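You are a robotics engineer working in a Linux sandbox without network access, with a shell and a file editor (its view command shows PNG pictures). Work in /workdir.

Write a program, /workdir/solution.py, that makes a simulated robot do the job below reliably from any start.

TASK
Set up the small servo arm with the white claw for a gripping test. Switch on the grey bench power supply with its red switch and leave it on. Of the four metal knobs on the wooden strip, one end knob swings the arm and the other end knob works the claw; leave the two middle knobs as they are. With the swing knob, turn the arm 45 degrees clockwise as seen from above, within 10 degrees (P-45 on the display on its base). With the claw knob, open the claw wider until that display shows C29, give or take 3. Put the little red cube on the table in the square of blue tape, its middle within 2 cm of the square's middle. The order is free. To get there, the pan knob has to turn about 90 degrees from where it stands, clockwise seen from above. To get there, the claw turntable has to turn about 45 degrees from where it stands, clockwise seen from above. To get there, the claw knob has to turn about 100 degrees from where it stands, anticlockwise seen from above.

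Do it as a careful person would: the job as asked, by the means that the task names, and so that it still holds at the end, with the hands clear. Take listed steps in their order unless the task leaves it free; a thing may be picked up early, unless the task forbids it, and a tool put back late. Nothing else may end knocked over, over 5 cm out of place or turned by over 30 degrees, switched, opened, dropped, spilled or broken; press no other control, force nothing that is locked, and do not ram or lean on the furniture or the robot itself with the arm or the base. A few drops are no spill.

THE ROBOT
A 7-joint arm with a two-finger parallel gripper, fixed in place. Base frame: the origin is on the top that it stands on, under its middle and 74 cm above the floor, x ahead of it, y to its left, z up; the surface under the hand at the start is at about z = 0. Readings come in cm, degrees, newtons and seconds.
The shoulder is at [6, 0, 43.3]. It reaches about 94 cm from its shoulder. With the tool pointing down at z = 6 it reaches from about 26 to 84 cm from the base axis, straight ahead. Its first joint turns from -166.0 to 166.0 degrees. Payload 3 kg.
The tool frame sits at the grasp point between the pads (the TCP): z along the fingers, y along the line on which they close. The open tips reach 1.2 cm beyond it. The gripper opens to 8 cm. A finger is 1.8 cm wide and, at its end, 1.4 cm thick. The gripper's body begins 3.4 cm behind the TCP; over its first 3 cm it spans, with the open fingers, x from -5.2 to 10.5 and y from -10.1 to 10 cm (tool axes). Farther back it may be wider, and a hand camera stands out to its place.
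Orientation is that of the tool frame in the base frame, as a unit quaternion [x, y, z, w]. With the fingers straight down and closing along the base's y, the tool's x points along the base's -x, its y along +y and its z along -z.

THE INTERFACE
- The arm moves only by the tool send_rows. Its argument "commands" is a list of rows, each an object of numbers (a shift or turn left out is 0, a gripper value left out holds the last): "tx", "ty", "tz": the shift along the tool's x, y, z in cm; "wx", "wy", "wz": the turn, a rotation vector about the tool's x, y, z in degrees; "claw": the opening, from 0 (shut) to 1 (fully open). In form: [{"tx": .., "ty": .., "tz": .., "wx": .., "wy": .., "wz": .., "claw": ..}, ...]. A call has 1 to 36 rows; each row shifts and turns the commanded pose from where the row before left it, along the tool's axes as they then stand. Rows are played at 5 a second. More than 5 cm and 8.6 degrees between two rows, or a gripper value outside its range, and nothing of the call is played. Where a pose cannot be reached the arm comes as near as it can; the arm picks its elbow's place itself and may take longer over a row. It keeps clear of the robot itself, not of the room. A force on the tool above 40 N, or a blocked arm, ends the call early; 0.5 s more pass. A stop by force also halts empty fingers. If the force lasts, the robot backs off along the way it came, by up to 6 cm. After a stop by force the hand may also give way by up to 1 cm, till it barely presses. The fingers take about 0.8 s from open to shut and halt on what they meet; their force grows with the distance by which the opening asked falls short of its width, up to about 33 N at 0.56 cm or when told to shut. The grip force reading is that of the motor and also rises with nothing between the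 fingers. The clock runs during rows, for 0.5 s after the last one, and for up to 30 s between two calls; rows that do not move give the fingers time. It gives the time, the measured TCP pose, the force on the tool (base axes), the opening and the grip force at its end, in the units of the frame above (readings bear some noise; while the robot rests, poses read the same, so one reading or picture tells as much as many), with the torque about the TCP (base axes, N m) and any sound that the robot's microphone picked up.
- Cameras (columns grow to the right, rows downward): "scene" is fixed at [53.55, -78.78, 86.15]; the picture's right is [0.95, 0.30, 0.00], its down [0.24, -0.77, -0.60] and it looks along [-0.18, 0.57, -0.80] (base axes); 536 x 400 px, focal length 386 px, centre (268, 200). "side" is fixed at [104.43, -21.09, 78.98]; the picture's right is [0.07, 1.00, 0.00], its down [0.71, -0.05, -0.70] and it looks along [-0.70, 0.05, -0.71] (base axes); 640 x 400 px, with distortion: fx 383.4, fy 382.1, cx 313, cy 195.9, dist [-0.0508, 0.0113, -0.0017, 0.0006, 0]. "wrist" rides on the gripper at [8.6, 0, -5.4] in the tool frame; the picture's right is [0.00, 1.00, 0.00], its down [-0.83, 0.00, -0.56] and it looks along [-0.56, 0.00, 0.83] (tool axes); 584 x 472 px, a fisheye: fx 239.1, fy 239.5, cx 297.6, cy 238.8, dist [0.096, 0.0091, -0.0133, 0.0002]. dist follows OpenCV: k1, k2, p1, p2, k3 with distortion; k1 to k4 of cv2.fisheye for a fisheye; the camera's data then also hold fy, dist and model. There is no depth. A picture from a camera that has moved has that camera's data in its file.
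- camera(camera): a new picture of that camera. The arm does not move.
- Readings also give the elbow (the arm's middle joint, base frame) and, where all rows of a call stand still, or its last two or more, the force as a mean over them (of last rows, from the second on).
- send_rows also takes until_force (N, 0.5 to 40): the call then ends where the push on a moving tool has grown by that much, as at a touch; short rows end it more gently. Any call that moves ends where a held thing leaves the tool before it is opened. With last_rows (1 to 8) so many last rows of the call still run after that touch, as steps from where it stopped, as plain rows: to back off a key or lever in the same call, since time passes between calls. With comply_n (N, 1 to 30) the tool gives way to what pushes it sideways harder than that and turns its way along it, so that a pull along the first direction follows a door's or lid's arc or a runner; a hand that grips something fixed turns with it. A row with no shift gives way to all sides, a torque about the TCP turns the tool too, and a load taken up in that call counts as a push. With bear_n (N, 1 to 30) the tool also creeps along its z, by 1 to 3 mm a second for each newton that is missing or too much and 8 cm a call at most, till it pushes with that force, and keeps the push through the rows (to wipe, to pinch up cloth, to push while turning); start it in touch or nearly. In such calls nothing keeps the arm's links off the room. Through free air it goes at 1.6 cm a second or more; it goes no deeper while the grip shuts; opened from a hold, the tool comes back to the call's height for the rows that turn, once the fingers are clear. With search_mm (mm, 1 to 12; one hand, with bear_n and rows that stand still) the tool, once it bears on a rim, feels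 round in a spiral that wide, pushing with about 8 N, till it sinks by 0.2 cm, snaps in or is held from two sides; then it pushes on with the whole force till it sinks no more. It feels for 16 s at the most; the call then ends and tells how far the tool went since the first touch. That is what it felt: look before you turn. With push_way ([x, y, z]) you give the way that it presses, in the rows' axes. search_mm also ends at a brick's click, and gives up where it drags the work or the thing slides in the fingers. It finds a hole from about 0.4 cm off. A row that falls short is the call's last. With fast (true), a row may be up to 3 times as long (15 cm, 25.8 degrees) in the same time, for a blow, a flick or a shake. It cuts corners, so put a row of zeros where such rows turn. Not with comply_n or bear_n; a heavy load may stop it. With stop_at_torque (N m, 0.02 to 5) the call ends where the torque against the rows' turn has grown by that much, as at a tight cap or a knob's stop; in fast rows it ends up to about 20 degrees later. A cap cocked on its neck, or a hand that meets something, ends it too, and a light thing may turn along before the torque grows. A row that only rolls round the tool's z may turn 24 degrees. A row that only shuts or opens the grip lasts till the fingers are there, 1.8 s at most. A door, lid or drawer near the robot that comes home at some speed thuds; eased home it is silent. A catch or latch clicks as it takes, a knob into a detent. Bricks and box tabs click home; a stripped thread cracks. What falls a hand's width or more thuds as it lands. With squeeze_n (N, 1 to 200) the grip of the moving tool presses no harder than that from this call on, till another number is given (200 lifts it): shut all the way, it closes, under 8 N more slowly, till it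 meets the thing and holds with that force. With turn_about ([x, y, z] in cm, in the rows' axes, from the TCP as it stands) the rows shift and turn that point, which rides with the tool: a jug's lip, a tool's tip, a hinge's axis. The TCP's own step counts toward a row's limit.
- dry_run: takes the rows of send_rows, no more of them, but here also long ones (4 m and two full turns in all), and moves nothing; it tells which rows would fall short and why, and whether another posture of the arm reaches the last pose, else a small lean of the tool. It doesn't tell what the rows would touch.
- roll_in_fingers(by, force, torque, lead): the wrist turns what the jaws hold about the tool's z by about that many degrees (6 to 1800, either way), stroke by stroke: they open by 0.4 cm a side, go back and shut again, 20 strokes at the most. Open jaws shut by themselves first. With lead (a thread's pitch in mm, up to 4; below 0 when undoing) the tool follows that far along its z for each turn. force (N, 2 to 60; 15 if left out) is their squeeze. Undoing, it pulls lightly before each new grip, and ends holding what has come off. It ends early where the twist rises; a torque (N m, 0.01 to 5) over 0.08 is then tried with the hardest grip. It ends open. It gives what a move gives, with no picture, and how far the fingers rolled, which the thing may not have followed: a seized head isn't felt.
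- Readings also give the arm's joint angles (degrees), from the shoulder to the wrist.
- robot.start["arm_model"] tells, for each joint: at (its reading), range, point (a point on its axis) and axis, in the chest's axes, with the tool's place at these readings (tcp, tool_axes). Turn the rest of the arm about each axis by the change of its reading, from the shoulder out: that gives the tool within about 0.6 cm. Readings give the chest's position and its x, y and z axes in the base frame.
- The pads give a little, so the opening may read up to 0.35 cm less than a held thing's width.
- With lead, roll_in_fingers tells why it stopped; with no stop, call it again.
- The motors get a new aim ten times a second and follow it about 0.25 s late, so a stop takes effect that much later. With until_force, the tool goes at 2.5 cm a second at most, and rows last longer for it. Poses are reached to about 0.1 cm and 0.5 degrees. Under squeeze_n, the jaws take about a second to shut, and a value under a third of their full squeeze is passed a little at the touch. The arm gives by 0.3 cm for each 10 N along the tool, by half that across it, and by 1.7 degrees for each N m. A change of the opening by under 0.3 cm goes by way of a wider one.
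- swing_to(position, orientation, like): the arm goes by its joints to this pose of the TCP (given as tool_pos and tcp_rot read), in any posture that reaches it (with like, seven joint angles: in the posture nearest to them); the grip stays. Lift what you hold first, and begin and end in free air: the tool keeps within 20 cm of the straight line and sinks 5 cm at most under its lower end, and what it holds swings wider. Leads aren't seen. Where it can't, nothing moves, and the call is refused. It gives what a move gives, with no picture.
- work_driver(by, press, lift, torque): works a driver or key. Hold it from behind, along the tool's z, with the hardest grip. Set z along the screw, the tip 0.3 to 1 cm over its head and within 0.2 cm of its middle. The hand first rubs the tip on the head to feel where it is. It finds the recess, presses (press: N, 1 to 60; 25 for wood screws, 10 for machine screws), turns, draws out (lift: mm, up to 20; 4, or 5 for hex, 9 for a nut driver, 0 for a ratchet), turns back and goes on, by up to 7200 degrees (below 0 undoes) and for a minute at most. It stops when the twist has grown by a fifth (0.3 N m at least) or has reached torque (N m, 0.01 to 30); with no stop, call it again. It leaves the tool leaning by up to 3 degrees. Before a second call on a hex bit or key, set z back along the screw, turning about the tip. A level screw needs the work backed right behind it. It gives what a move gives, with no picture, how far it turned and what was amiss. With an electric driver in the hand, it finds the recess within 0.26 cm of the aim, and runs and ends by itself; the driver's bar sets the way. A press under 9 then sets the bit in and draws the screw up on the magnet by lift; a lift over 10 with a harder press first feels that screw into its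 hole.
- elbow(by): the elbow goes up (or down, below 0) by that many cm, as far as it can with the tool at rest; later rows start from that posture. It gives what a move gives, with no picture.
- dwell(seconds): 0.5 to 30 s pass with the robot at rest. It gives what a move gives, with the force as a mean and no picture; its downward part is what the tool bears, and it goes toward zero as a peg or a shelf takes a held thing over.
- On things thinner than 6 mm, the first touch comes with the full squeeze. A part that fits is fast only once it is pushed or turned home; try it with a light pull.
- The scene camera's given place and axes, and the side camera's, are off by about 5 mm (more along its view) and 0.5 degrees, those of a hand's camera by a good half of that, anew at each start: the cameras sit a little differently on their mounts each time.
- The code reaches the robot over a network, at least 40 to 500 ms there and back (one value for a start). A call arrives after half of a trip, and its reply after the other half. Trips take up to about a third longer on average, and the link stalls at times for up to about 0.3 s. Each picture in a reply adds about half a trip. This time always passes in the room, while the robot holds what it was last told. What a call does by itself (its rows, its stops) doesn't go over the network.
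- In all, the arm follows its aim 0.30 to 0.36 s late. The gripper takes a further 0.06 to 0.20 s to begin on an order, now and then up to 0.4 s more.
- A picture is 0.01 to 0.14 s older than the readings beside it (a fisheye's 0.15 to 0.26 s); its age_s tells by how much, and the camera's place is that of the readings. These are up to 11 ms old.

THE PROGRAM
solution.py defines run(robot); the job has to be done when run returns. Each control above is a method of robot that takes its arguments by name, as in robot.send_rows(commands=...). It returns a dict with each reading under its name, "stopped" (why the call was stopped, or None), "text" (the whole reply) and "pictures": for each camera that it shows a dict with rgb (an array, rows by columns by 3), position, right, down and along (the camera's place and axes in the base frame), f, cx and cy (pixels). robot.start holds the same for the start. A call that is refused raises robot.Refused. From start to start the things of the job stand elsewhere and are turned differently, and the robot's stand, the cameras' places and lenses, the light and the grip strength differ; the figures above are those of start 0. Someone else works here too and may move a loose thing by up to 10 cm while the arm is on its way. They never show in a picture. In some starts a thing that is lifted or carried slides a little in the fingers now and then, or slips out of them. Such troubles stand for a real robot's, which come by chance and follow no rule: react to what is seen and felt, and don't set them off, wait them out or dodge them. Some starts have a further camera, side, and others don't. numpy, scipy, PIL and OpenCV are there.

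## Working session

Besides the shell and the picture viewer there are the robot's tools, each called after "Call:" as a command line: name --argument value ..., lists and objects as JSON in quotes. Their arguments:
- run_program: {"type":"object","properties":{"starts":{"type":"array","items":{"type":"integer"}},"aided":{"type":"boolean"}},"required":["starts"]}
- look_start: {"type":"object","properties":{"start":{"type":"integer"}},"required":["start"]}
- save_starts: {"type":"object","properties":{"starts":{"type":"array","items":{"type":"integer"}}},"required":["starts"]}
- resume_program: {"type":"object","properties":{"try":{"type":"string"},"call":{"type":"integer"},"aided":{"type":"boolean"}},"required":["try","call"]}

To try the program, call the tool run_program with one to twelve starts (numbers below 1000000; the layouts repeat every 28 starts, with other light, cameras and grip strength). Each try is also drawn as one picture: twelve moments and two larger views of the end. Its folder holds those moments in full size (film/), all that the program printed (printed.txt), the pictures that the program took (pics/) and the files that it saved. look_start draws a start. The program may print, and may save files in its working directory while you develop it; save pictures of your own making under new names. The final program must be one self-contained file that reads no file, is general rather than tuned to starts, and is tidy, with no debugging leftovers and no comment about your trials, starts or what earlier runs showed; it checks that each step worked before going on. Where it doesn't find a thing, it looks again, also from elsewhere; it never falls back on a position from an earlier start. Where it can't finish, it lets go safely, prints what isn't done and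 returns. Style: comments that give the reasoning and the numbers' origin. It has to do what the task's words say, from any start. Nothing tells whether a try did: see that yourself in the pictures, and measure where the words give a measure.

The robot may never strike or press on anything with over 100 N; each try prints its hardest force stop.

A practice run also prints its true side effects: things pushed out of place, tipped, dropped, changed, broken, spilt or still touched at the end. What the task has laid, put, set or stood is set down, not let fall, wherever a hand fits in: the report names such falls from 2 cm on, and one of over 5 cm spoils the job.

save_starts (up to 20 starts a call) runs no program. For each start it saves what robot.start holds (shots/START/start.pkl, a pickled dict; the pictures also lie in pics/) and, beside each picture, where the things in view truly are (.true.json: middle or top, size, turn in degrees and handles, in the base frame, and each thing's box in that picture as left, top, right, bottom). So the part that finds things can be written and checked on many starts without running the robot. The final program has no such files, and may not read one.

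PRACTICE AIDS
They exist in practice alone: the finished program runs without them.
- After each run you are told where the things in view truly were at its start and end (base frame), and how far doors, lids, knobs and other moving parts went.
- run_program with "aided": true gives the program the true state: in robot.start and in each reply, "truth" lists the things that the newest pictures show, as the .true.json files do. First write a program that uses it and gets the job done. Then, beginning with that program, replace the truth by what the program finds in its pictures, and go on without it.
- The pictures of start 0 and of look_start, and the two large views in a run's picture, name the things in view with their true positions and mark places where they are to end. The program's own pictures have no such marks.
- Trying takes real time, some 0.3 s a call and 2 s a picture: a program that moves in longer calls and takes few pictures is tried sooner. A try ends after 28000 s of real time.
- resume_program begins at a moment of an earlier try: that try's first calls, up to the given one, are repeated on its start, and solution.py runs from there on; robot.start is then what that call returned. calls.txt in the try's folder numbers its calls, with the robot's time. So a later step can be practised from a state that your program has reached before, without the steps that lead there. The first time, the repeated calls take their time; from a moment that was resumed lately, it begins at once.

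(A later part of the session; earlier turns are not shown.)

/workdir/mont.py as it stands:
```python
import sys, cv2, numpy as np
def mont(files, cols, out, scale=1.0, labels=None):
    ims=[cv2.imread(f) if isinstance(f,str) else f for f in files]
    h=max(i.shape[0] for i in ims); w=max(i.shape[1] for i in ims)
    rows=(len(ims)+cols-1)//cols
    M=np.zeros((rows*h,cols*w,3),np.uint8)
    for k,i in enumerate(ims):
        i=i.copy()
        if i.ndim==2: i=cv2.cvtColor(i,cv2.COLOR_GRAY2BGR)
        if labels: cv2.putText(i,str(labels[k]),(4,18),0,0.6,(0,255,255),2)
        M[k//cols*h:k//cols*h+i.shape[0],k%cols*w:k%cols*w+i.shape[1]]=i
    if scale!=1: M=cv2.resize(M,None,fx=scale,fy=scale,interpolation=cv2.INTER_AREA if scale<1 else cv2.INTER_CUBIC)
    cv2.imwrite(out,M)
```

```bash
cd /workdir; cat > geo.py <<'EOF'
import numpy as np, cv2, json, pickle
def K(c): return np.array([[c['f'],0,c['cx']],[0,c.get('fy',c['f']),c['cy']],[0,0,1.]])
def Rc(c): return np.array([c['right'],c['down'],c['along']],float).T
def rays(c,px):
    px=np.asarray(px,float).reshape(-1,1,2)
    if c.get('model')=='fisheye': n=cv2.fisheye.undistortPoints(px,K(c),np.array(c['dist'],float))
    else: n=cv2.undistortPoints(px,K(c),np.array(c.get('dist',[0,0,0,0,0]),float))
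    n=n.reshape(-1,2); d=np.c_[n,np.ones(len(n))]@Rc(c).T
    return d/np.linalg.norm(d,axis=1,keepdims=True)
def onz(c,px,z):
    d=rays(c,px); p=np.array(c['position'],float)
    return p+d*((z-p[2])/d[:,2:3])
def proj(c,P):
    q=(np.asarray(P,float).reshape(-1,3)-np.array(c['position']))@Rc(c)
    if c.get('model')=='fisheye':
        r=np.hypot(q[:,0],q[:,1]); t=np.arctan2(r,q[:,2]); k=c['dist']
        td=t*(1+k[0]*t**2+k[1]*t**4+k[2]*t**6+k[3]*t**8)
        n=q[:,:2]*(td/np.maximum(r,1e-9))[:,None]
        return n*[c['f'],c['fy']]+[c['cx'],c['cy']]
    return cv2.projectPoints(q,np.zeros(3),np.zeros(3),K(c),np.array(c.get('dist',[0,0,0,0,0]),float))[0].reshape(-1,2)
def start(s): return pickle.load(open(f'shots/{s}/start.pkl','rb'))
def load(png):
    c=json.load(open(png[:-4]+'.json')); c['rgb']=cv2.imread(png)[:,:,::-1].copy(); return c
EOF
python3 -c "
from geo import *
d=start(0)['pictures']
print(onz(d['side'],[(420,80),(535,80),(545,400)],47))
d=start(12)['pictures']
print(onz(d['scene'],[(362,62),(536,175),(420,10)],47))
print(onz(d['scene'],[(380,170),(520,280)],0))
d=start(0)['pictures']
print(onz(d['scene'],[(300,115),(530,158),(90,75),(0,350),(130,398)],0))
for s in range(28):
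    d=start(s); w=d['pictures']['wrist']; print(s,d['joint angles'],d['elbow'],w['f'],w['rgb'].shape,w.get('model'),np.round(w['position']-d['tool_pos'],2),np.round(w['along'],3), d['pictures']['scene']['position'],d['pictures']['scene']['f'],d['pictures']['side']['position'])
"
```

```text
[[47.14227511  0.95212612 47.        ]
 [48.14401841 20.83287051 47.        ]
 [96.84000368 -2.38157804 47.        ]]
[[49.7340032  -1.17036205 47.        ]
 [81.15249033 -2.13635251 47.        ]
 [48.42841963 17.85154302 47.        ]]
[[53.52906904 17.79693535  0.        ]
 [97.38679899 15.79887593  0.        ]]
[[ 3.42879269e+01  1.89113011e+01  0.00000000e+00]
 [ 1.05518080e+02  2.08193192e+01  0.00000000e+00]
 [-4.44977489e+01  1.71935651e+01  1.42108547e-14]
 [-8.66143956e+00 -7.34553305e+01  0.00000000e+00]
 [ 2.27941393e+01 -7.34481805e+01  0.00000000e+00]]
0 [-62.1, 8.8, 45.7, 144.2, -12.6, 30.1, -5.9] [16.13, -6.48, 73.73] 239.1 (472, 584, 3) fisheye [-8.62  0.02  5.48] [ 0.565 -0.    -0.825] [ 53.55 -78.78  86.15] 385.8 [104.43 -21.09  78.98]
1 [-52.3, 2.8, -1.7, 146.7, 0.2, 30.5, -54.1] [11.68, -7.98, 74.19] 239.1 (472, 584, 3) fisheye [-8.65 -0.01  5.44] [ 0.562  0.001 -0.827] [107.15 -16.39  74.4 ] 513.1 [  71.82 -119.62   80.92]
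2 [-11.9, -15.4, -0.3, 164.5, -0.2, 30.9, -12.1] [5.62, 0.08, 76.08] 239.1 (472, 584, 3) fisheye [-8.61 -0.03  5.43] [ 0.562  0.    -0.827] [106.44 -59.56  52.41] 430.8 [ 34.93  -6.11 113.82]
3 [7.9, -24.4, 2.3, 162.3, 1.4, 42.2, 8.9] [0.29, -0.58, 75.63] 239.1 (472, 584, 3) fisheye [-8.59 -0.01  5.5 ] [ 0.562 -0.    -0.827] [118.46  -3.62  54.19] 459.3 [ 90.79 -50.55  82.06]
4 [-57.0, -6.9, -1.5, 144.7, -0.3, 42.2, -58.2] [7.94, -3.86, 75.71] 239.1 (472, 584, 3) fisheye [-8.61  0.03  5.51] [ 0.561  0.    -0.828] [ 96.92 -51.86  74.52] 453.7 [ 24.45 -69.05  93.69]
5 [-53.5, 4.5, -2.3, 143.3, 0.4, 32.1, -56.1] [12.17, -8.82, 74.19] 239.1 (472, 584, 3) fisheye [-8.62 -0.03  5.49] [ 0.562 -0.    -0.827] [113.62  -7.19  64.35] 416.9 [ 69.56 -87.02  64.36]
6 [56.5, -15.5, 50.7, 165.7, 27.3, 26.9, 81.5] [-1.28, 0.67, 75.19] 239.1 (472, 584, 3) fisheye [-8.61 -0.01  5.49] [ 0.563 -0.001 -0.826] [41.34 97.7  64.77] 459.4 [92.53 24.95 64.77]
7 [-40.6, -7.5, -1.9, 147.3, -0.4, 40.2, -42.2] [8.79, -2.73, 75.84] 239.1 (472, 584, 3) fisheye [-8.65  0.01  5.47] [ 0.561  0.    -0.828] [102.47 -33.1   77.23] 464.2 [  45.69 -119.81   91.06]
8 [-68.6, 0.9, -1.4, 143.3, 0.0, 35.8, -70.0] [9.08, -8.24, 74.67] 239.1 (472, 584, 3) fisheye [-8.66  0.01  5.51] [ 0.562 -0.    -0.827] [  6.18 -78.73  82.95] 442.9 [ 87.5  -37.33  90.74]
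9 [-65.7, 0.2, -0.2, 152.2, 0.0, 27.6, -66.0] [9.46, -7.65, 75.17] 239.1 (472, 584, 3) fisheye [-8.6  -0.03  5.45] [ 0.562 -0.001 -0.827] [125.74 -68.8   88.52] 549.5 [ 20.92 -95.81  65.18]
10 [9.2, -12.0, 2.0, 164.9, 0.9, 27.1, 10.3] [7.41, 0.43, 75.76] 239.1 (472, 584, 3) fisheye [-8.62 -0.01  5.47] [ 0.561  0.001 -0.828] [ 85.92 -53.37  84.24] 394.6 [ 18.4  -70.36  92.17]
11 [6.0, -21.1, 2.4, 163.5, 1.4, 37.6, 7.1] [2.02, 0.1, 75.72] 239.1 (472, 584, 3) fisheye [-8.63  0.03  5.49] [ 0.563  0.    -0.827] [105.91 -19.83  75.6 ] 403.6 [ 97.83 -91.23  97.37]
12 [22.5, -10.4, -35.9, 149.9, -9.7, 39.0, -5.3] [8.8, -4.2, 75.53] 239.1 (472, 584, 3) fisheye [-8.6  -0.03  5.47] [ 0.562 -0.001 -0.827] [ 76.79 -50.2   92.13] 391.6 [ 15.68 -69.43  92.15]
13 [-55.7, -5.5, -1.3, 145.5, -0.2, 40.0, -56.9] [8.82, -4.23, 75.72] 239.1 (472, 584, 3) fisheye [-8.64 -0.01  5.49] [ 0.562  0.001 -0.827] [ 95.49 -77.34 106.71] 549.5 [ 99.68 -67.33  45.37]
14 [9.0, -13.8, 1.1, 166.8, 0.6, 27.0, 9.5] [6.48, 0.07, 75.94] 239.1 (472, 584, 3) fisheye [-8.62  0.02  5.47] [ 0.563  0.    -0.827] [100.33 -57.52  66.69] 414.6 [  76.76 -134.39   40.07]
15 [-70.7, 2.4, -1.8, 139.8, 0.1, 37.8, -72.5] [8.91, -9.1, 74.5] 239.1 (472, 584, 3) fisheye [-8.61  0.02  5.48] [ 0.563 -0.    -0.826] [ 80.08 -41.48  90.93] 466.3 [ 52.03  10.05 104.7 ]
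16 [-66.4, 5.4, -0.5, 145.5, 0.1, 29.1, -67.0] [10.48, -10.26, 73.81] 239.1 (472, 584, 3) fisheye [-8.64  0.01  5.48] [ 0.562 -0.    -0.827] [ 95.04 -54.84  74.52] 446.2 [  37.65 -139.63   48.91]
17 [-85.5, -7.4, -0.7, 152.8, -0.2, 34.6, -86.1] [6.36, -4.12, 75.59] 239.1 (472, 584, 3) fisheye [-8.6   0.01  5.47] [ 0.562 -0.    -0.827] [ 83.91 -55.16  81.16] 393.2 [ 36.21  -0.77 110.83]
18 [-12.4, 0.5, -0.2, 151.5, 0.0, 28.0, -12.5] [14.3, -1.64, 75.03] 239.1 (472, 584, 3) fisheye [-8.62  0.01  5.48] [ 0.564 -0.001 -0.826] [ 84.38 -57.59  82.86] 384.1 [  18.63 -101.47   51.52]
19 [-74.4, 1.6, 0.0, 143.7, 0.0, 34.7, -74.4] [8.55, -8.63, 74.83] 239.1 (472, 584, 3) fisheye [-8.61  0.02  5.46] [ 0.562  0.    -0.827] [102.82 -45.51  72.8 ] 453.0 [ 38.06  -5.57 111.45]
20 [-4.8, 4.6, -1.5, 151.7, 0.3, 23.7, -6.5] [16.57, -1.03, 74.21] 239.1 (472, 584, 3) fisheye [-8.59  0.02  5.49] [ 0.562  0.    -0.827] [111.75 -51.11  52.18] 446.1 [  28.05 -106.75   37.4 ]
21 [79.2, -5.4, 13.3, 154.5, 2.4, 30.8, 90.3] [5.06, 5.51, 75.66] 239.1 (472, 584, 3) fisheye [-8.62 -0.02  5.48] [ 0.562  0.    -0.827] [104.97  30.63  32.89] 411.8 [46.96 96.1  64.17]
22 [-56.3, -6.3, -1.4, 145.1, -0.2, 41.2, -57.6] [8.4, -4.23, 75.47] 239.1 (472, 584, 3) fisheye [-8.63  0.02  5.49] [ 0.562 -0.    -0.827] [115.06 -21.57  61.94] 471.1 [ 32.55 -52.05 104.12]
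23 [-5.4, -12.8, 0.2, 165.0, 0.1, 27.8, -5.3] [6.93, -0.1, 75.6] 239.1 (472, 584, 3) fisheye [-8.59  0.    5.46] [ 0.562 -0.001 -0.827] [104.65 -57.24  64.35] 398.6 [  14.04 -129.89   81.24]
24 [73.8, -9.0, 18.7, 154.0, 5.1, 34.6, 88.0] [4.32, 3.48, 75.55] 239.1 (472, 584, 3) fisheye [-8.63  0.    5.48] [ 0.564  0.    -0.826] [ 92.08 -14.74 110.65] 549.5 [ 42.04 105.44  49.53]
25 [-70.2, 7.6, -0.7, 147.0, 0.2, 25.5, -71.0] [10.02, -11.7, 73.06] 239.1 (472, 584, 3) fisheye [-8.64  0.01  5.49] [ 0.563  0.001 -0.827] [ 96.15 -43.45  80.47] 475.1 [ 37.27  -1.08 110.84]
26 [-30.9, 5.3, -2.4, 142.9, 0.4, 31.7, -33.7] [15.42, -6.09, 74.04] 239.1 (472, 584, 3) fisheye [-8.6   0.03  5.47] [ 0.563 -0.002 -0.826] [ 64.83 -96.89  41.7 ] 409.2 [128.89 -61.45  81.6 ]
27 [-24.8, 10.5, 3.3, 136.8, -1.1, 32.7, -20.6] [18.86, -5.61, 73.14] 239.1 (472, 584, 3) fisheye [-8.6   0.02  5.45] [ 0.56  -0.    -0.828] [107.05 -34.44  70.83] 376.8 [  90.32 -125.09   50.  ]
```

```bash
cd /workdir; python3 -c "
from mont import *
mont([f'shots/{i}/pics/000_side.png' for i in [1,3,6,8,15,21]],2,'v/a.png',1,[1,3,6,8,15,21])
mont([f'shots/{i}/pics/000_wrist.png' for i in [1,7,8,16,26,27]],3,'v/b.png',1,[1,7,8,16,26,27])
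"
```

```text
(no output)
```

View /workdir/v/a.png

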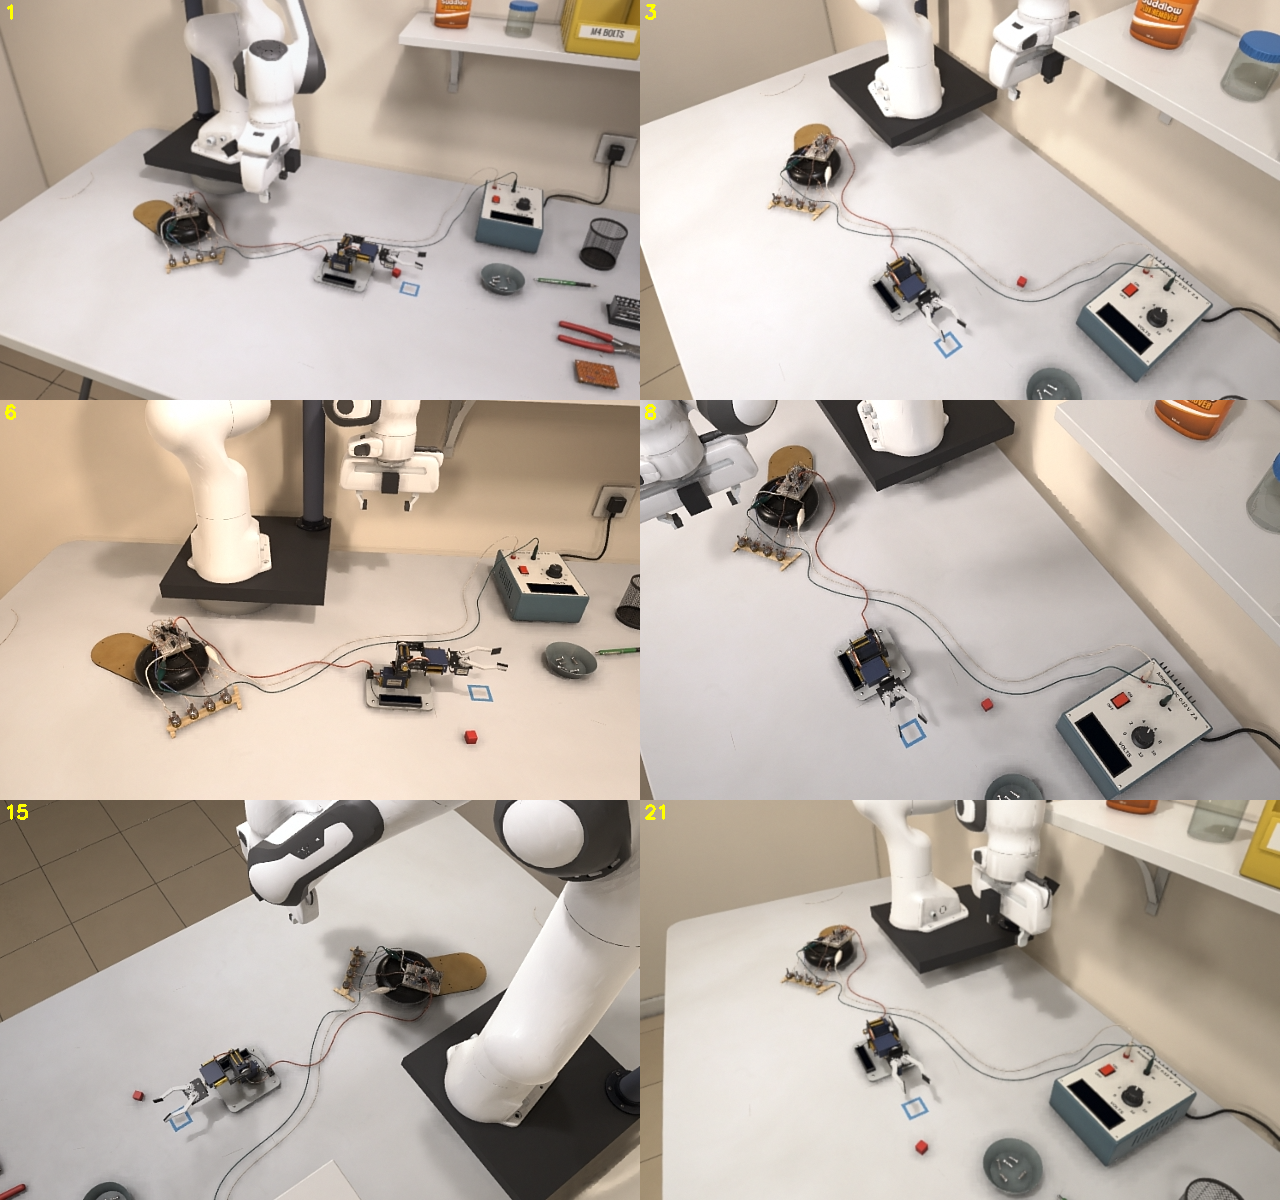

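View /workdir/v/b.png

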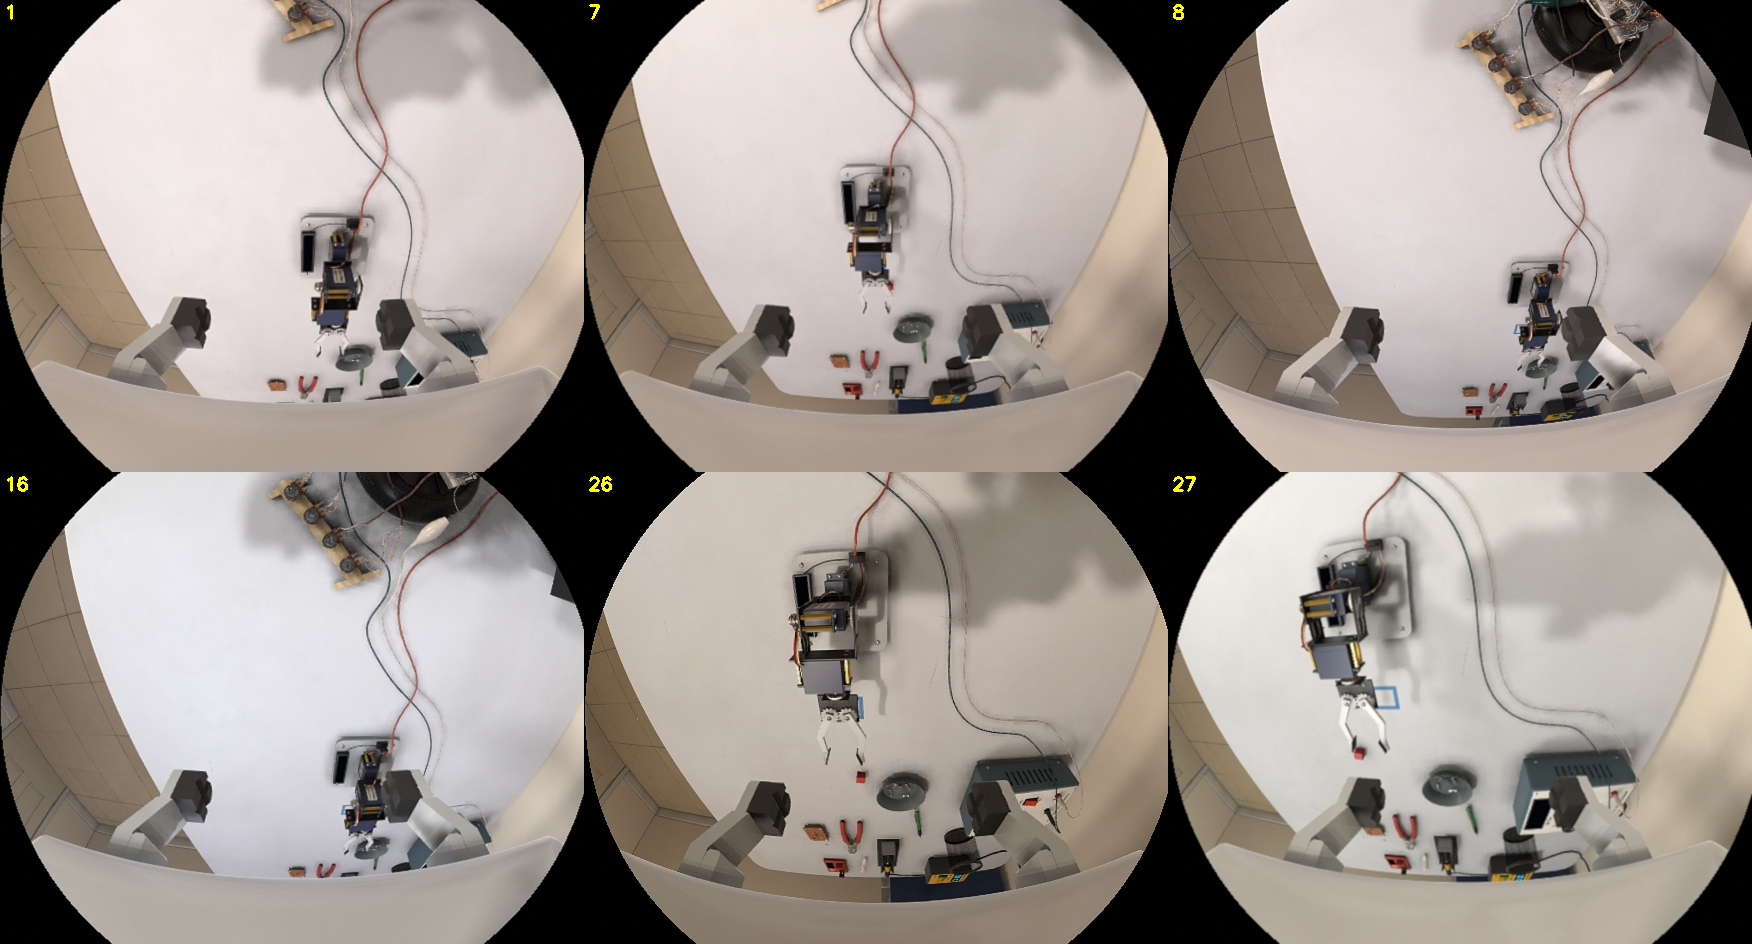

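```bash
cd /workdir; cat > explib.py <<'EOF'
import numpy as np, cv2, pickle, time
from scipy.spatial.transform import Rotation as Rot
DOWN=Rot.from_quat([0,1,0,0])
def down(yaw=0,pitch=0,roll=0):
    return Rot.from_euler('z',yaw,degrees=True)*DOWN*Rot.from_euler('y',pitch,degrees=True)*Rot.from_euler('x',roll,degrees=True)
class A:
    def __init__(s,robot):
        s.r=robot; s.now=robot.start; s.log=[]
    pos=property(lambda s:np.array(s.now['tool_pos']))
    rot=property(lambda s:Rot.from_quat(s.now['tcp_rot']))
    def show(s,tag):
        n=s.now
        print(tag,n['t'],n['tool_pos'],np.round((s.rot*DOWN.inv()).as_euler('zyx',degrees=True),2),n['joint angles'],n['elbow'],n['ft_force'],n['ft_torque'],n['width'],n['grasp_force'],n['stopped'],list(n.get('pictures',{})))
    def go(s,p,R=None,claw=None,step=4.0,**kw):
        p=np.array(p,float); R=s.rot if R is None else R
        p0,R0=s.pos,s.rot
        w=(R0.inv()*R).as_rotvec(degrees=True)
        n=int(max(1,np.ceil(np.linalg.norm(p-p0)/step),np.ceil(np.linalg.norm(w)/8)))
        rows=[];Rc=R0
        for i in range(n):
            t=Rc.inv().apply((p-p0)/n)
            row=dict(zip(['tx','ty','tz','wx','wy','wz'],map(float,[*t,*(w/n)])))
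            if claw is not None: row['claw']=claw
            rows.append(row); Rc=Rc*Rot.from_rotvec(w/n,degrees=True)
        for i in range(0,n,36):
            s.now=s.r.send_rows(commands=rows[i:i+36],**kw)
        s.show('go %s'%np.round(p,2))
        return s.now
    def pic(s,name,cam='wrist'):
        r=s.r.camera(camera=cam)
        c=dict(r['pictures'][cam]); c['tool_pos']=s.now['tool_pos']; c['tcp_rot']=s.now['tcp_rot']; c['width']=s.now['width']
        pickle.dump(c,open(name+'.pkl','wb'))
        return r
EOF
cp explib.py solution.py; cat >> solution.py <<'EOF'
def run(robot):
    a=A(robot); a.show('start')
    a.go([20,-42,22],down(-52))
    print(a.now['text'])
    r=a.pic('k0'); print(r['text'], list(r))
    # camera on the outer side of the strip
    a.go([11.8,-39.6,14],down(-52)); a.pic('k1')
    a.go([11.8,-39.6,9],down(-52)); a.pic('k2')
    a.go([11.8,-39.6,14],down(38)); a.pic('k3')
    a.go([11.8,-39.6,12],down(128)); a.pic('k4')
    a.go([8.1,-42.6,7],down(128),claw=0.2); a.pic('k5'); a.pic('k5s','scene'); a.pic('k5t','side')
    a.go([8.1,-42.6,15],down(128),claw=0.0); a.pic('k6')
    a.go([30,-45,22],down(90),claw=1.0)
    a.go([46.5,-33,20],down(90)); a.pic('r0')
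    a.go([54,-30.5,20],down(90)); a.pic('r1')
    a.go([60,-30.5,20],down(0)); a.pic('r2')
    a.go([65,-20,20],down(60)); a.pic('p0')
EOF
```

```text
(no output)
```

Call:
run_program --starts '[1]' --aided true

```text
start 1: the program ran to its end; ended at 26 s after 25 calls; force stops 0; side effects: none; picture: runs/003_start1/film.png
truly, at the start (base frame, cm): power switch middle [76.8, 1.2, 8.1], turned to -12.0 degrees (shut -12.0, open 12.0); pan knob middle [8.1, -42.6, 2.9], turned to 0.0 degrees (shut -150.0, open 150.0); claw turntable middle [46.5, -30.9, 7.5], turned to -0.0 degrees (shut -75.0, open 75.0); claw knob middle [15.6, -36.7, 2.9], turned to 0.0 degrees (shut -150.0, open 150.0); test cube middle [57.9, -27.1, 0.8], turned 159.0 degrees; taped square top [61.8, -30.5, 0.0], turned 0.0 degrees; claw boom middle [51.2, -31.4, 8.6], turned to -0.0 degrees (shut -25.0, open 50.0); servo lead rig plug middle [41.3, -28.4, 2.2], turned 0.0 degrees; servo claw rig middle [46.5, -30.5, 2.5], turned 0.0 degrees; servo lead middle [19.8, -25.7, 2.0]; tilt knob middle [13.1, -38.7, 2.9], turned to -50.0 degrees (shut -150.0, open 150.0); crocodile clip middle [11.2, -29.2, 5.3], turned -52.0 degrees; claw wrist middle [56.5, -31.1, 7.5], turned to 0.0 degrees (shut -75.0, open 75.0); roll knob middle [10.6, -40.6, 2.9], turned to -0.0 degrees (shut -150.0, open 150.0); knob board middle [11.3, -37.8, 2.0], turned 38.0 degrees; tilt wire middle [7.0, -30.1, 6.1]
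truly, at the end (base frame, cm): power switch middle [76.8, 1.2, 8.1], turned to -12.0 degrees (shut -12.0, open 12.0); claw turntable middle [46.5, -30.9, 7.5], turned to -0.0 degrees (shut -75.0, open 75.0); test cube middle [57.9, -27.1, 0.8], turned 159.0 degrees; taped square top [61.8, -30.5, 0.0], turned 0.0 degrees; claw thumb middle [60.4, -28.5, 8.8], turned to 17.5 degrees (shut 0.0, open 35.0); claw finger middle [60.4, -32.5, 8.8], turned to 17.5 degrees (shut 0.0, open 35.0); claw wrist middle [56.5, -31.1, 7.5], turned to 0.0 degrees (shut -75.0, open 75.0); claw boom middle [51.2, -31.4, 8.6], turned to -0.0 degrees (shut -25.0, open 50.0); small bolt middle [79.3, -23.3, 0.7], turned 160.0 degrees; small bolt middle [79.9, -21.9, 0.7], turned -160.0 degrees; small bolt middle [79.6, -20.7, 0.7], turned 24.0 degrees; screw dish middle [81.0, -22.0, 1.3], turned 0.0 degrees; white test lead middle [48.9, -12.1, 2.2]; small bolt middle [81.5, -23.9, 0.7], turned 8.0 degrees; small bolt middle [82.6, -21.0, 0.7], turned 105.0 degrees; green test lead middle [46.0, -16.9, 2.3]
truly, parts that move: power switch turns from -12 (shut) to 12 (open) degrees: -12 at the start, -12 to -12 on the way, -12 at the end; pan knob turns from -150 (shut) to 150 (open) degrees: 0 at the start, 0 to 0 on the way, 0 at the end; claw turntable turns from -75 (shut) to 75 (open) degrees: -0 at the start, -0 to -0 on the way, -0 at the end; claw knob turns from -150 (shut) to 150 (open) degrees: 0 at the start, 0 to 0 on the way, 0 at the end; claw boom turns from -25 (shut) to 50 (open) degrees: -0 at the start, -0 to -0 on the way, -0 at the end; tilt knob turns from -150 (shut) to 150 (open) degrees: -50 at the start, -50 to -50 on the way, -50 at the end; claw wrist turns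 from -75 (shut) to 75 (open) degrees: 0 at the start, 0 to 0 on the way, 0 at the end; roll knob turns from -150 (shut) to 150 (open) degrees: -0 at the start, -0 to -0 on the way, -0 at the end
sp_force: 0.1
joint angles: [-58.4, 6.0, -12.5, 148.8, 3.2, 25.6, -21.7]
elbow: [10.2, -10.47, 73.76]
joints allow a turn about the tool's z of: [140.0, -190.0]
chest position: [0.01, -0.01, 43.3]
chest axes: [[1.0, 0.0, 0.0], [0.0, 1.0, 0.0], [0.0, 0.0, 1.0]]
taken ['stopped', 'text', 'taken', 'truth', 'pictures']
go [ 11.8 -39.6  14. ] 3.6 [11.87, -39.94, 14.11] [-51.95  -0.    -0.26] [-69.6, 16.9, -8.7, 153.5, 14.7, 9.9, -40.5] [10.73, -16.33, 71.19] [-0.1, -0.2, -0.5] [0.02, -0.05, 0.02] 8.0 0.1 None []
go [ 11.8 -39.6   9. ] 4.8 [11.75, -39.75, 8.94] [-51.95   0.1   -0.21] [-75.7, 27.2, -1.9, 150.4, 18.5, 2.4, -44.0] [11.31, -21.36, 67.86] [0.5, 0.0, 0.0] [-0.02, -0.03, -0.01] 8.0 0.1 None []
go [ 11.8 -39.6  14. ] 8.1 [11.73, -39.48, 14.03] [38.17 -0.22  0.07] [-95.1, 16.8, 9.7, 154.0, -15.5, 10.0, -108.6] [5.72, -16.81, 71.43] [0.4, 0.9, 0.2] [-0.01, 0.02, 0.02] 8.0 0.0 None []
go [ 11.8 -39.6  12. ] 11.3 [11.88, -39.5, 11.96] [1.2805e+02 1.0000e-01 5.0000e-02] [-110.2, 23.2, 19.3, 150.2, -44.6, 10.9, -176.2] [1.75, -19.17, 69.29] [-0.3, -0.5, 0.2] [-0.02, 0.03, 0.02] 8.0 0.0 None []
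go [  8.1 -42.6   7. ] 13.2 [8.1, -42.32, 7.06] [127.9    0.16   0.2 ] [-107.9, 33.8, 11.2, 141.5, -50.3, 8.2, -176.4] [0.18, -23.49, 65.16] [0.2, 0.2, 0.1] [0.01, 0.0, -0.02] 1.59 0.1 None []
go [  8.1 -42.6  15. ] 14.8 [8.02, -42.81, 14.87] [ 1.279e+02 -2.100e-01 -1.000e-01] [-123.1, 20.8, 28.9, 147.6, -35.1, 16.9, -189.8] [-0.53, -17.31, 70.35] [-0.1, -0.1, 0.5] [0.01, -0.02, 0.0] 0.0 33.7 None []
go [ 30. -45.  22.] 16.9 [29.94, -44.8, 22.16] [ 8.984e+01  8.000e-02 -8.000e-02] [-99.5, 17.5, 36.0, 135.4, -19.8, 31.8, -137.7] [8.14, -16.51, 71.37] [-1.0, 0.0, -0.1] [0.0, 0.01, -0.01] 8.02 0.1 None []
go [ 46.5 -33.   20. ] 18.8 [46.66, -33.1, 20.03] [90.    0.   -0.16] [-77.6, 23.9, 36.3, 131.5, -27.4, 31.7, -109.9] [14.86, -17.08, 69.57] [0.7, -0.1, 0.5] [0.0, 0.01, 0.01] 8.02 0.1 None []
go [ 54.  -30.5  20. ] 20.0 [53.9, -30.45, 19.68] [9.049e+01 8.000e-02 8.000e-02] [-68.0, 30.2, 34.9, 122.1, -29.2, 36.1, -103.1] [18.41, -18.23, 67.16] [0.6, 1.0, 0.6] [0.05, -0.02, 0.0] 8.02 0.1 None []
go [ 60.  -30.5  20. ] 23.3 [59.94, -30.54, 20.21] [-0.11 -0.34  0.34] [-47.2, 32.2, 18.1, 111.5, -14.7, 38.5, -20.0] [23.76, -15.36, 65.86] [0.4, 0.6, -0.2] [0.06, 0.01, 0.0] 8.02 0.1 None []
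go [ 65. -20.  20.] 25.7 [65.04, -20.1, 19.84] [59.75  0.13 -0.47] [-47.4, 36.2, 30.0, 109.6, -27.3, 41.4, -61.1] [25.6, -15.09, 64.58] [0.9, -0.6, -0.4] [-0.02, -0.03, 0.0] 8.02 0.0 None []
```

```bash
cd /workdir; ls runs/003_start1 runs/003_start1/*/ ; head -30 runs/003_start1/printed.txt; cat runs/003_start1/calls.txt | cut -c1-150 | head -8; python3 -c "
from mont import *
import pickle
L=lambda n:pickle.load(open(f'runs/003_start1/{n}.pkl','rb'))['rgb'][:,:,::-1]
mont([L(n) for n in ['k1','k2','k3','k4','k5','k6']],3,'v/a.png',1,['k1','k2','k3','k4','k5','k6'])
mont([L(n) for n in ['r0','r1','r2','p0','k5s','k5t']],3,'v/b.png',1)
"
```

```text
runs/003_start1:
calls.txt
film
film.png
k0.pkl
k1.pkl
k2.pkl
k3.pkl
k4.pkl
k5.pkl
k5s.pkl
k5t.pkl
k6.pkl
p0.pkl
pics
printed.txt
r0.pkl
r1.pkl
r2.pkl
solution.py

runs/003_start1/film/:
00_0s.png
01_8s.png
02_8s.png
03_13s.png
04_13s.png
05_13s.png
06_13s.png
07_19s.png
08_19s.png
09_26s.png
10_26s.png
11_26s.png

runs/003_start1/pics/:
000_scene.json
000_scene.png
000_side.json
000_side.png
000_wrist.json
000_wrist.png
002_wrist.json
002_wrist.png
004_wrist.json
004_wrist.png
006_wrist.json
006_wrist.png
009_wrist.json
009_wrist.png
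011_wrist.json
011_wrist.png
014_wrist.json
014_wrist.png
015_scene.json
015_scene.png
016_side.json
016_side.png
018_wrist.json
018_wrist.png
022_wrist.json
022_wrist.png
024_wrist.json
024_wrist.png
026_wrist.json
026_wrist.png
029_wrist.json
029_wrist.png
start 0.0 [32.57, -36.58, 24.88] [ 0.  0. -0.] [-52.3, 2.8, -1.7, 146.7, 0.2, 30.5, -54.1] [11.68, -7.98, 74.19] [0.0, 0.4, 0.3] [-0.03, 0.02, 0.01] 8.0 0.1 None ['scene', 'wrist', 'side']
go [ 20. -42.  22.] 2.1 [20.0, -41.75, 21.97] [-52.1    0.     0.26] [-58.4, 6.0, -12.5, 148.8, 3.2, 25.6, -21.7] [10.2, -10.47, 73.76] [-1.2, -0.7, -0.4] [0.0, -0.01, 0.01] 8.0 0.1 None []
t: 2.1
tool_pos: [20.0, -41.75, 21.97]
tcp_rot: [0.439, 0.898, 0.002, -0.001]
ft_force: [-1.2, -0.7, -0.4]
ft_torque: [0.0, -0.01, 0.01]
width: 8.0
grasp_force: 0.1
joint angles: [-58.4, 6.0, -12.5, 148.8, 3.2, 25.6, -21.7]
elbow: [10.2, -10.47, 73.76]
joints allow a turn about the tool's z of: [140.0, -190.0]
chest position: [0.01, -0.01, 43.3]
chest axes: [[1.0, 0.0, 0.0], [0.0, 1.0, 0.0], [0.0, 0.0, 1.0]]
taken ['stopped', 'text', 'taken', 'truth', 'pictures']
go [ 11.8 -39.6  14. ] 3.6 [11.87, -39.94, 14.11] [-51.95  -0.    -0.26] [-69.6, 16.9, -8.7, 153.5, 14.7, 9.9, -40.5] [10.73, -16.33, 71.19] [-0.1, -0.2, -0.5] [0.02, -0.05, 0.02] 8.0 0.1 None []
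go [ 11.8 -39.6   9. ] 4.8 [11.75, -39.75, 8.94] [-51.95   0.1   -0.21] [-75.7, 27.2, -1.9, 150.4, 18.5, 2.4, -44.0] [11.31, -21.36, 67.86] [0.5, 0.0, 0.0] [-0.02, -0.03, -0.01] 8.0 0.1 None []
go [ 11.8 -39.6  14. ] 8.1 [11.73, -39.48, 14.03] [38.17 -0.22  0.07] [-95.1, 16.8, 9.7, 154.0, -15.5, 10.0, -108.6] [5.72, -16.81, 71.43] [0.4, 0.9, 0.2] [-0.01, 0.02, 0.02] 8.0 0.0 None []
go [ 11.8 -39.6  12. ] 11.3 [11.88, -39.5, 11.96] [1.2805e+02 1.0000e-01 5.0000e-02] [-110.2, 23.2, 19.3, 150.2, -44.6, 10.9, -176.2] [1.75, -19.17, 69.29] [-0.3, -0.5, 0.2] [-0.02, 0.03, 0.02] 8.0 0.0 None []
go [  8.1 -42.6   7. ] 13.2 [8.1, -42.32, 7.06] [127.9    0.16   0.2 ] [-107.9, 33.8, 11.2, 141.5, -50.3, 8.2, -176.4] [0.18, -23.49, 65.16] [0.2, 0.2, 0.1] [0.01, 0.0, -0.02] 1.59 0.1 None []
go [  8.1 -42.6  15. ] 14.8 [8.02, -42.81, 14.87] [ 1.279e+02 -2.100e-01 -1.000e-01] [-123.1, 20.8, 28.9, 147.6, -35.1, 16.9, -189.8] [-0.53, -17.31, 70.35] [-0.1, -0.1, 0.5] [0.01, -0.02, 0.0] 0.0 33.7 None []
go [ 30. -45.  22.] 16.9 [29.94, -44.8, 22.16] [ 8.984e+01  8.000e-02 -8.000e-02] [-99.5, 17.5, 36.0, 135.4, -19.8, 31.8, -137.7] [8.14, -16.51, 71.37] [-1.0, 0.0, -0.1] [0.0, 0.01, -0.01] 8.02 0.1 None []
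go [ 46.5 -33.   20. ] 18.8 [46.66, -33.1, 20.03] [90.    0.   -0.16] [-77.6, 23.9, 36.3, 131.5, -27.4, 31.7, -109.9] [14.86, -17.08, 69.57] [0.7, -0.1, 0.5] [0.0, 0.01, 0.01] 8.02 0.1 None []
go [ 54.  -30.5  20. ] 20.0 [53.9, -30.45, 19.68] [9.049e+01 8.000e-02 8.000e-02] [-68.0, 30.2, 34.9, 122.1, -29.2, 36.1, -103.1] [18.41, -18.23, 67.16] [0.6, 1.0, 0.6] [0.05, -0.02, 0.0] 8.02 0.1 None []
go [ 60.  -30.5  20. ] 23.3 [59.94, -30.54, 20.21] [-0.11 -0.34  0.34] [-47.2, 32.2, 18.1, 111.5, -14.7, 38.5, -20.0] [23.76, -15.36, 65.86] [0.4, 0.6, -0.2] [0.06, 0.01, 0.0] 8.02 0.1 None []
go [ 65. -20.  20.] 25.7 [65.04, -20.1, 19.84] [59.75  0.13 -0.47] [-47.4, 36.2, 30.0, 109.6, -27.3, 41.4, -61.1] [25.6, -15.09, 64.58] [0.9, -0.6, -0.4] [-0.02, -0.03, 0.0] 8.02 0.0 None []
1 2.1 s send_rows
2 2.2 s camera
3 3.6 s send_rows
4 3.7 s camera
5 4.8 s send_rows
6 4.9 s camera
7 8.1 s send_rows
8 8.1 s camera
```

View /workdir/v/a.png

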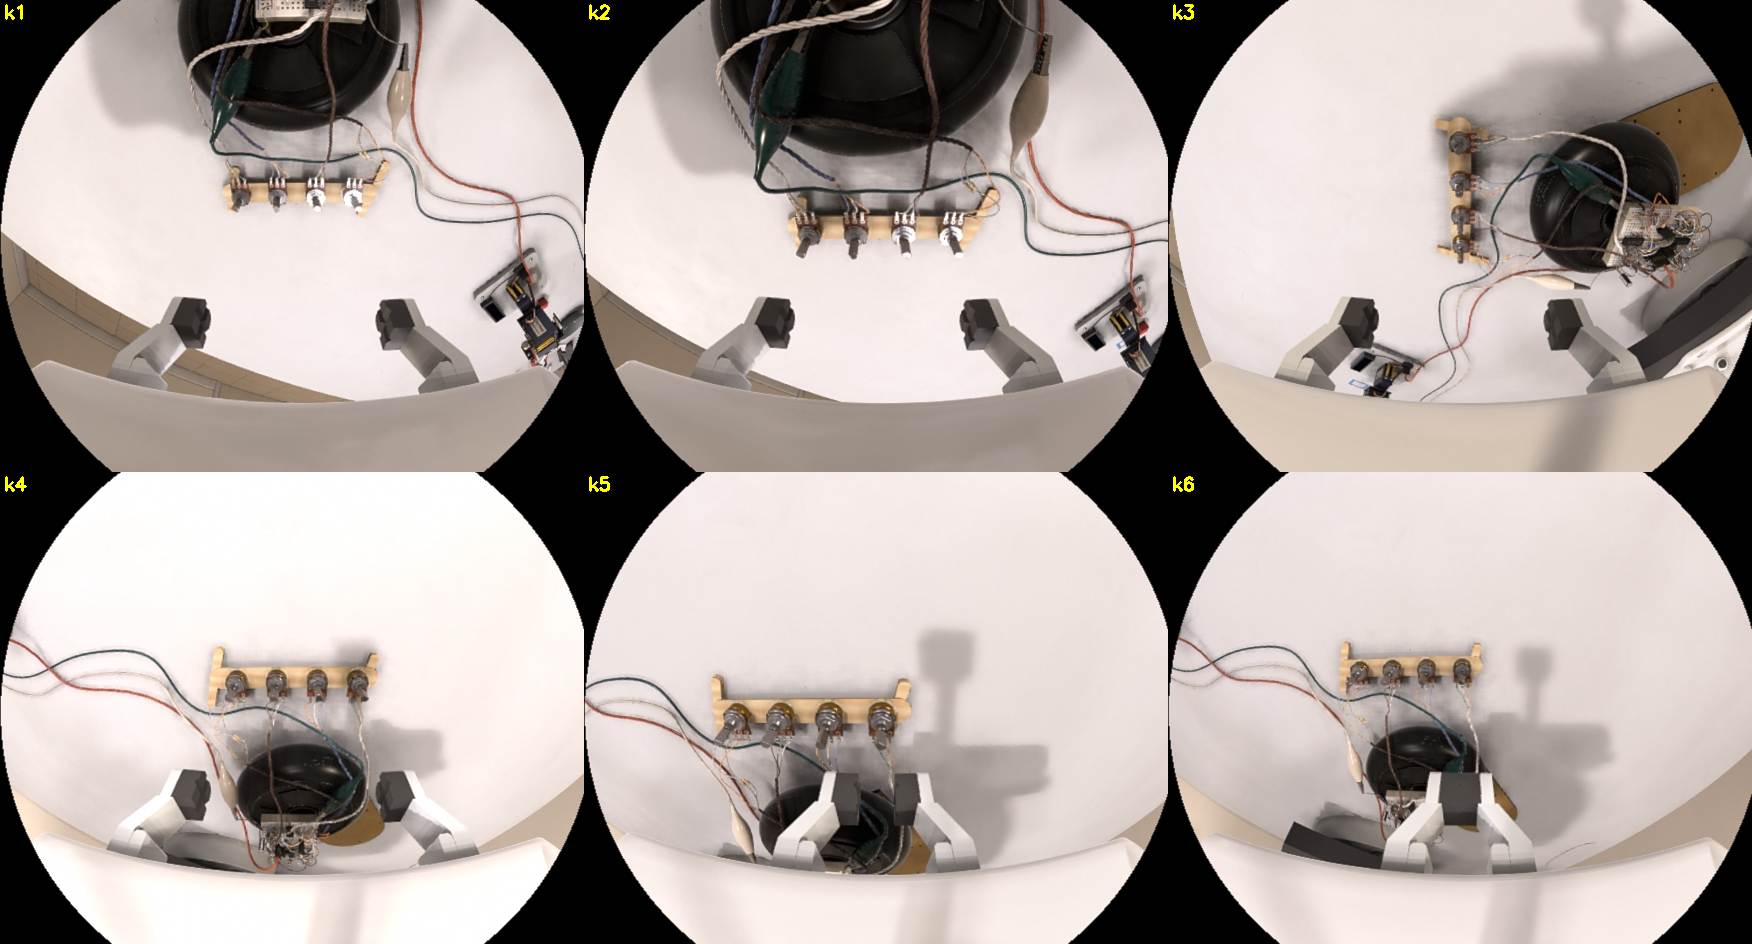

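View /workdir/v/b.png

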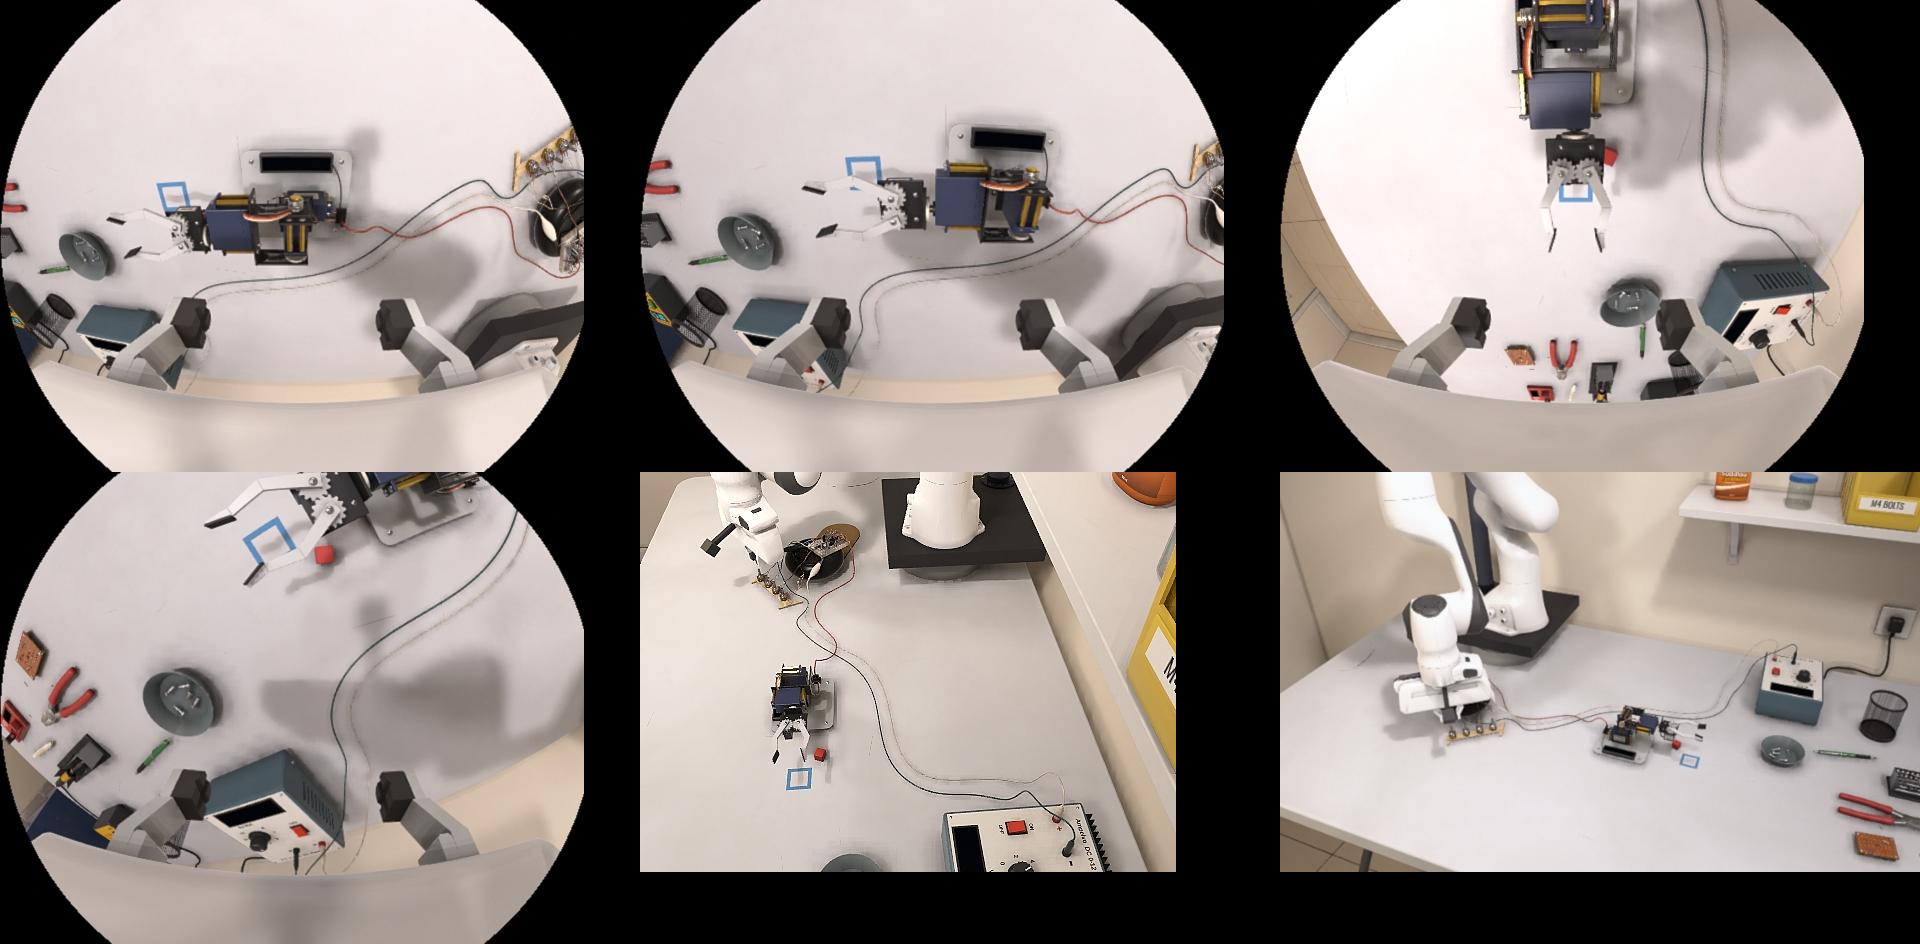

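```bash
cd /workdir; cat >> geo.py <<'EOF'
def ortho(c,centre,yaw,w,h,ppc,z):
    """bird's eye view: columns along yaw, rows along yaw-90"""
    a=np.radians(yaw); ex=np.array([np.cos(a),np.sin(a),0]); ey=np.array([np.sin(a),-np.cos(a),0])
    u,v=np.meshgrid((np.arange(int(w*ppc))+.5)/ppc-w/2,(np.arange(int(h*ppc))+.5)/ppc-h/2)
    P=np.array([centre[0],centre[1],z])+u[...,None]*ex+v[...,None]*ey
    m=proj(c,P).reshape(*u.shape,2).astype(np.float32)
    return cv2.remap(c['rgb'],m[...,0],m[...,1],cv2.INTER_CUBIC)
EOF
python3 -c "
from mont import *
from geo import *
L=lambda n:pickle.load(open(f'runs/003_start1/{n}.pkl','rb'))
ims=[ortho(L(n),(11.85,-39.7),38,18,11,45,z)[:,:,::-1] for n,z in [('k2',1.0),('k5',1.0),('k3',1.0),('k4',1.0)]]
ims+=[cv2.resize(L(n)['rgb'][y:y+99,x:x+162,::-1],None,fx=5,fy=5,interpolation=cv2.INTER_CUBIC) for n,x,y in [('k2',190,180),('k5',200,230)]]
mont(ims,2,'v/a.png',1)
"
```

```text
(no output)
```

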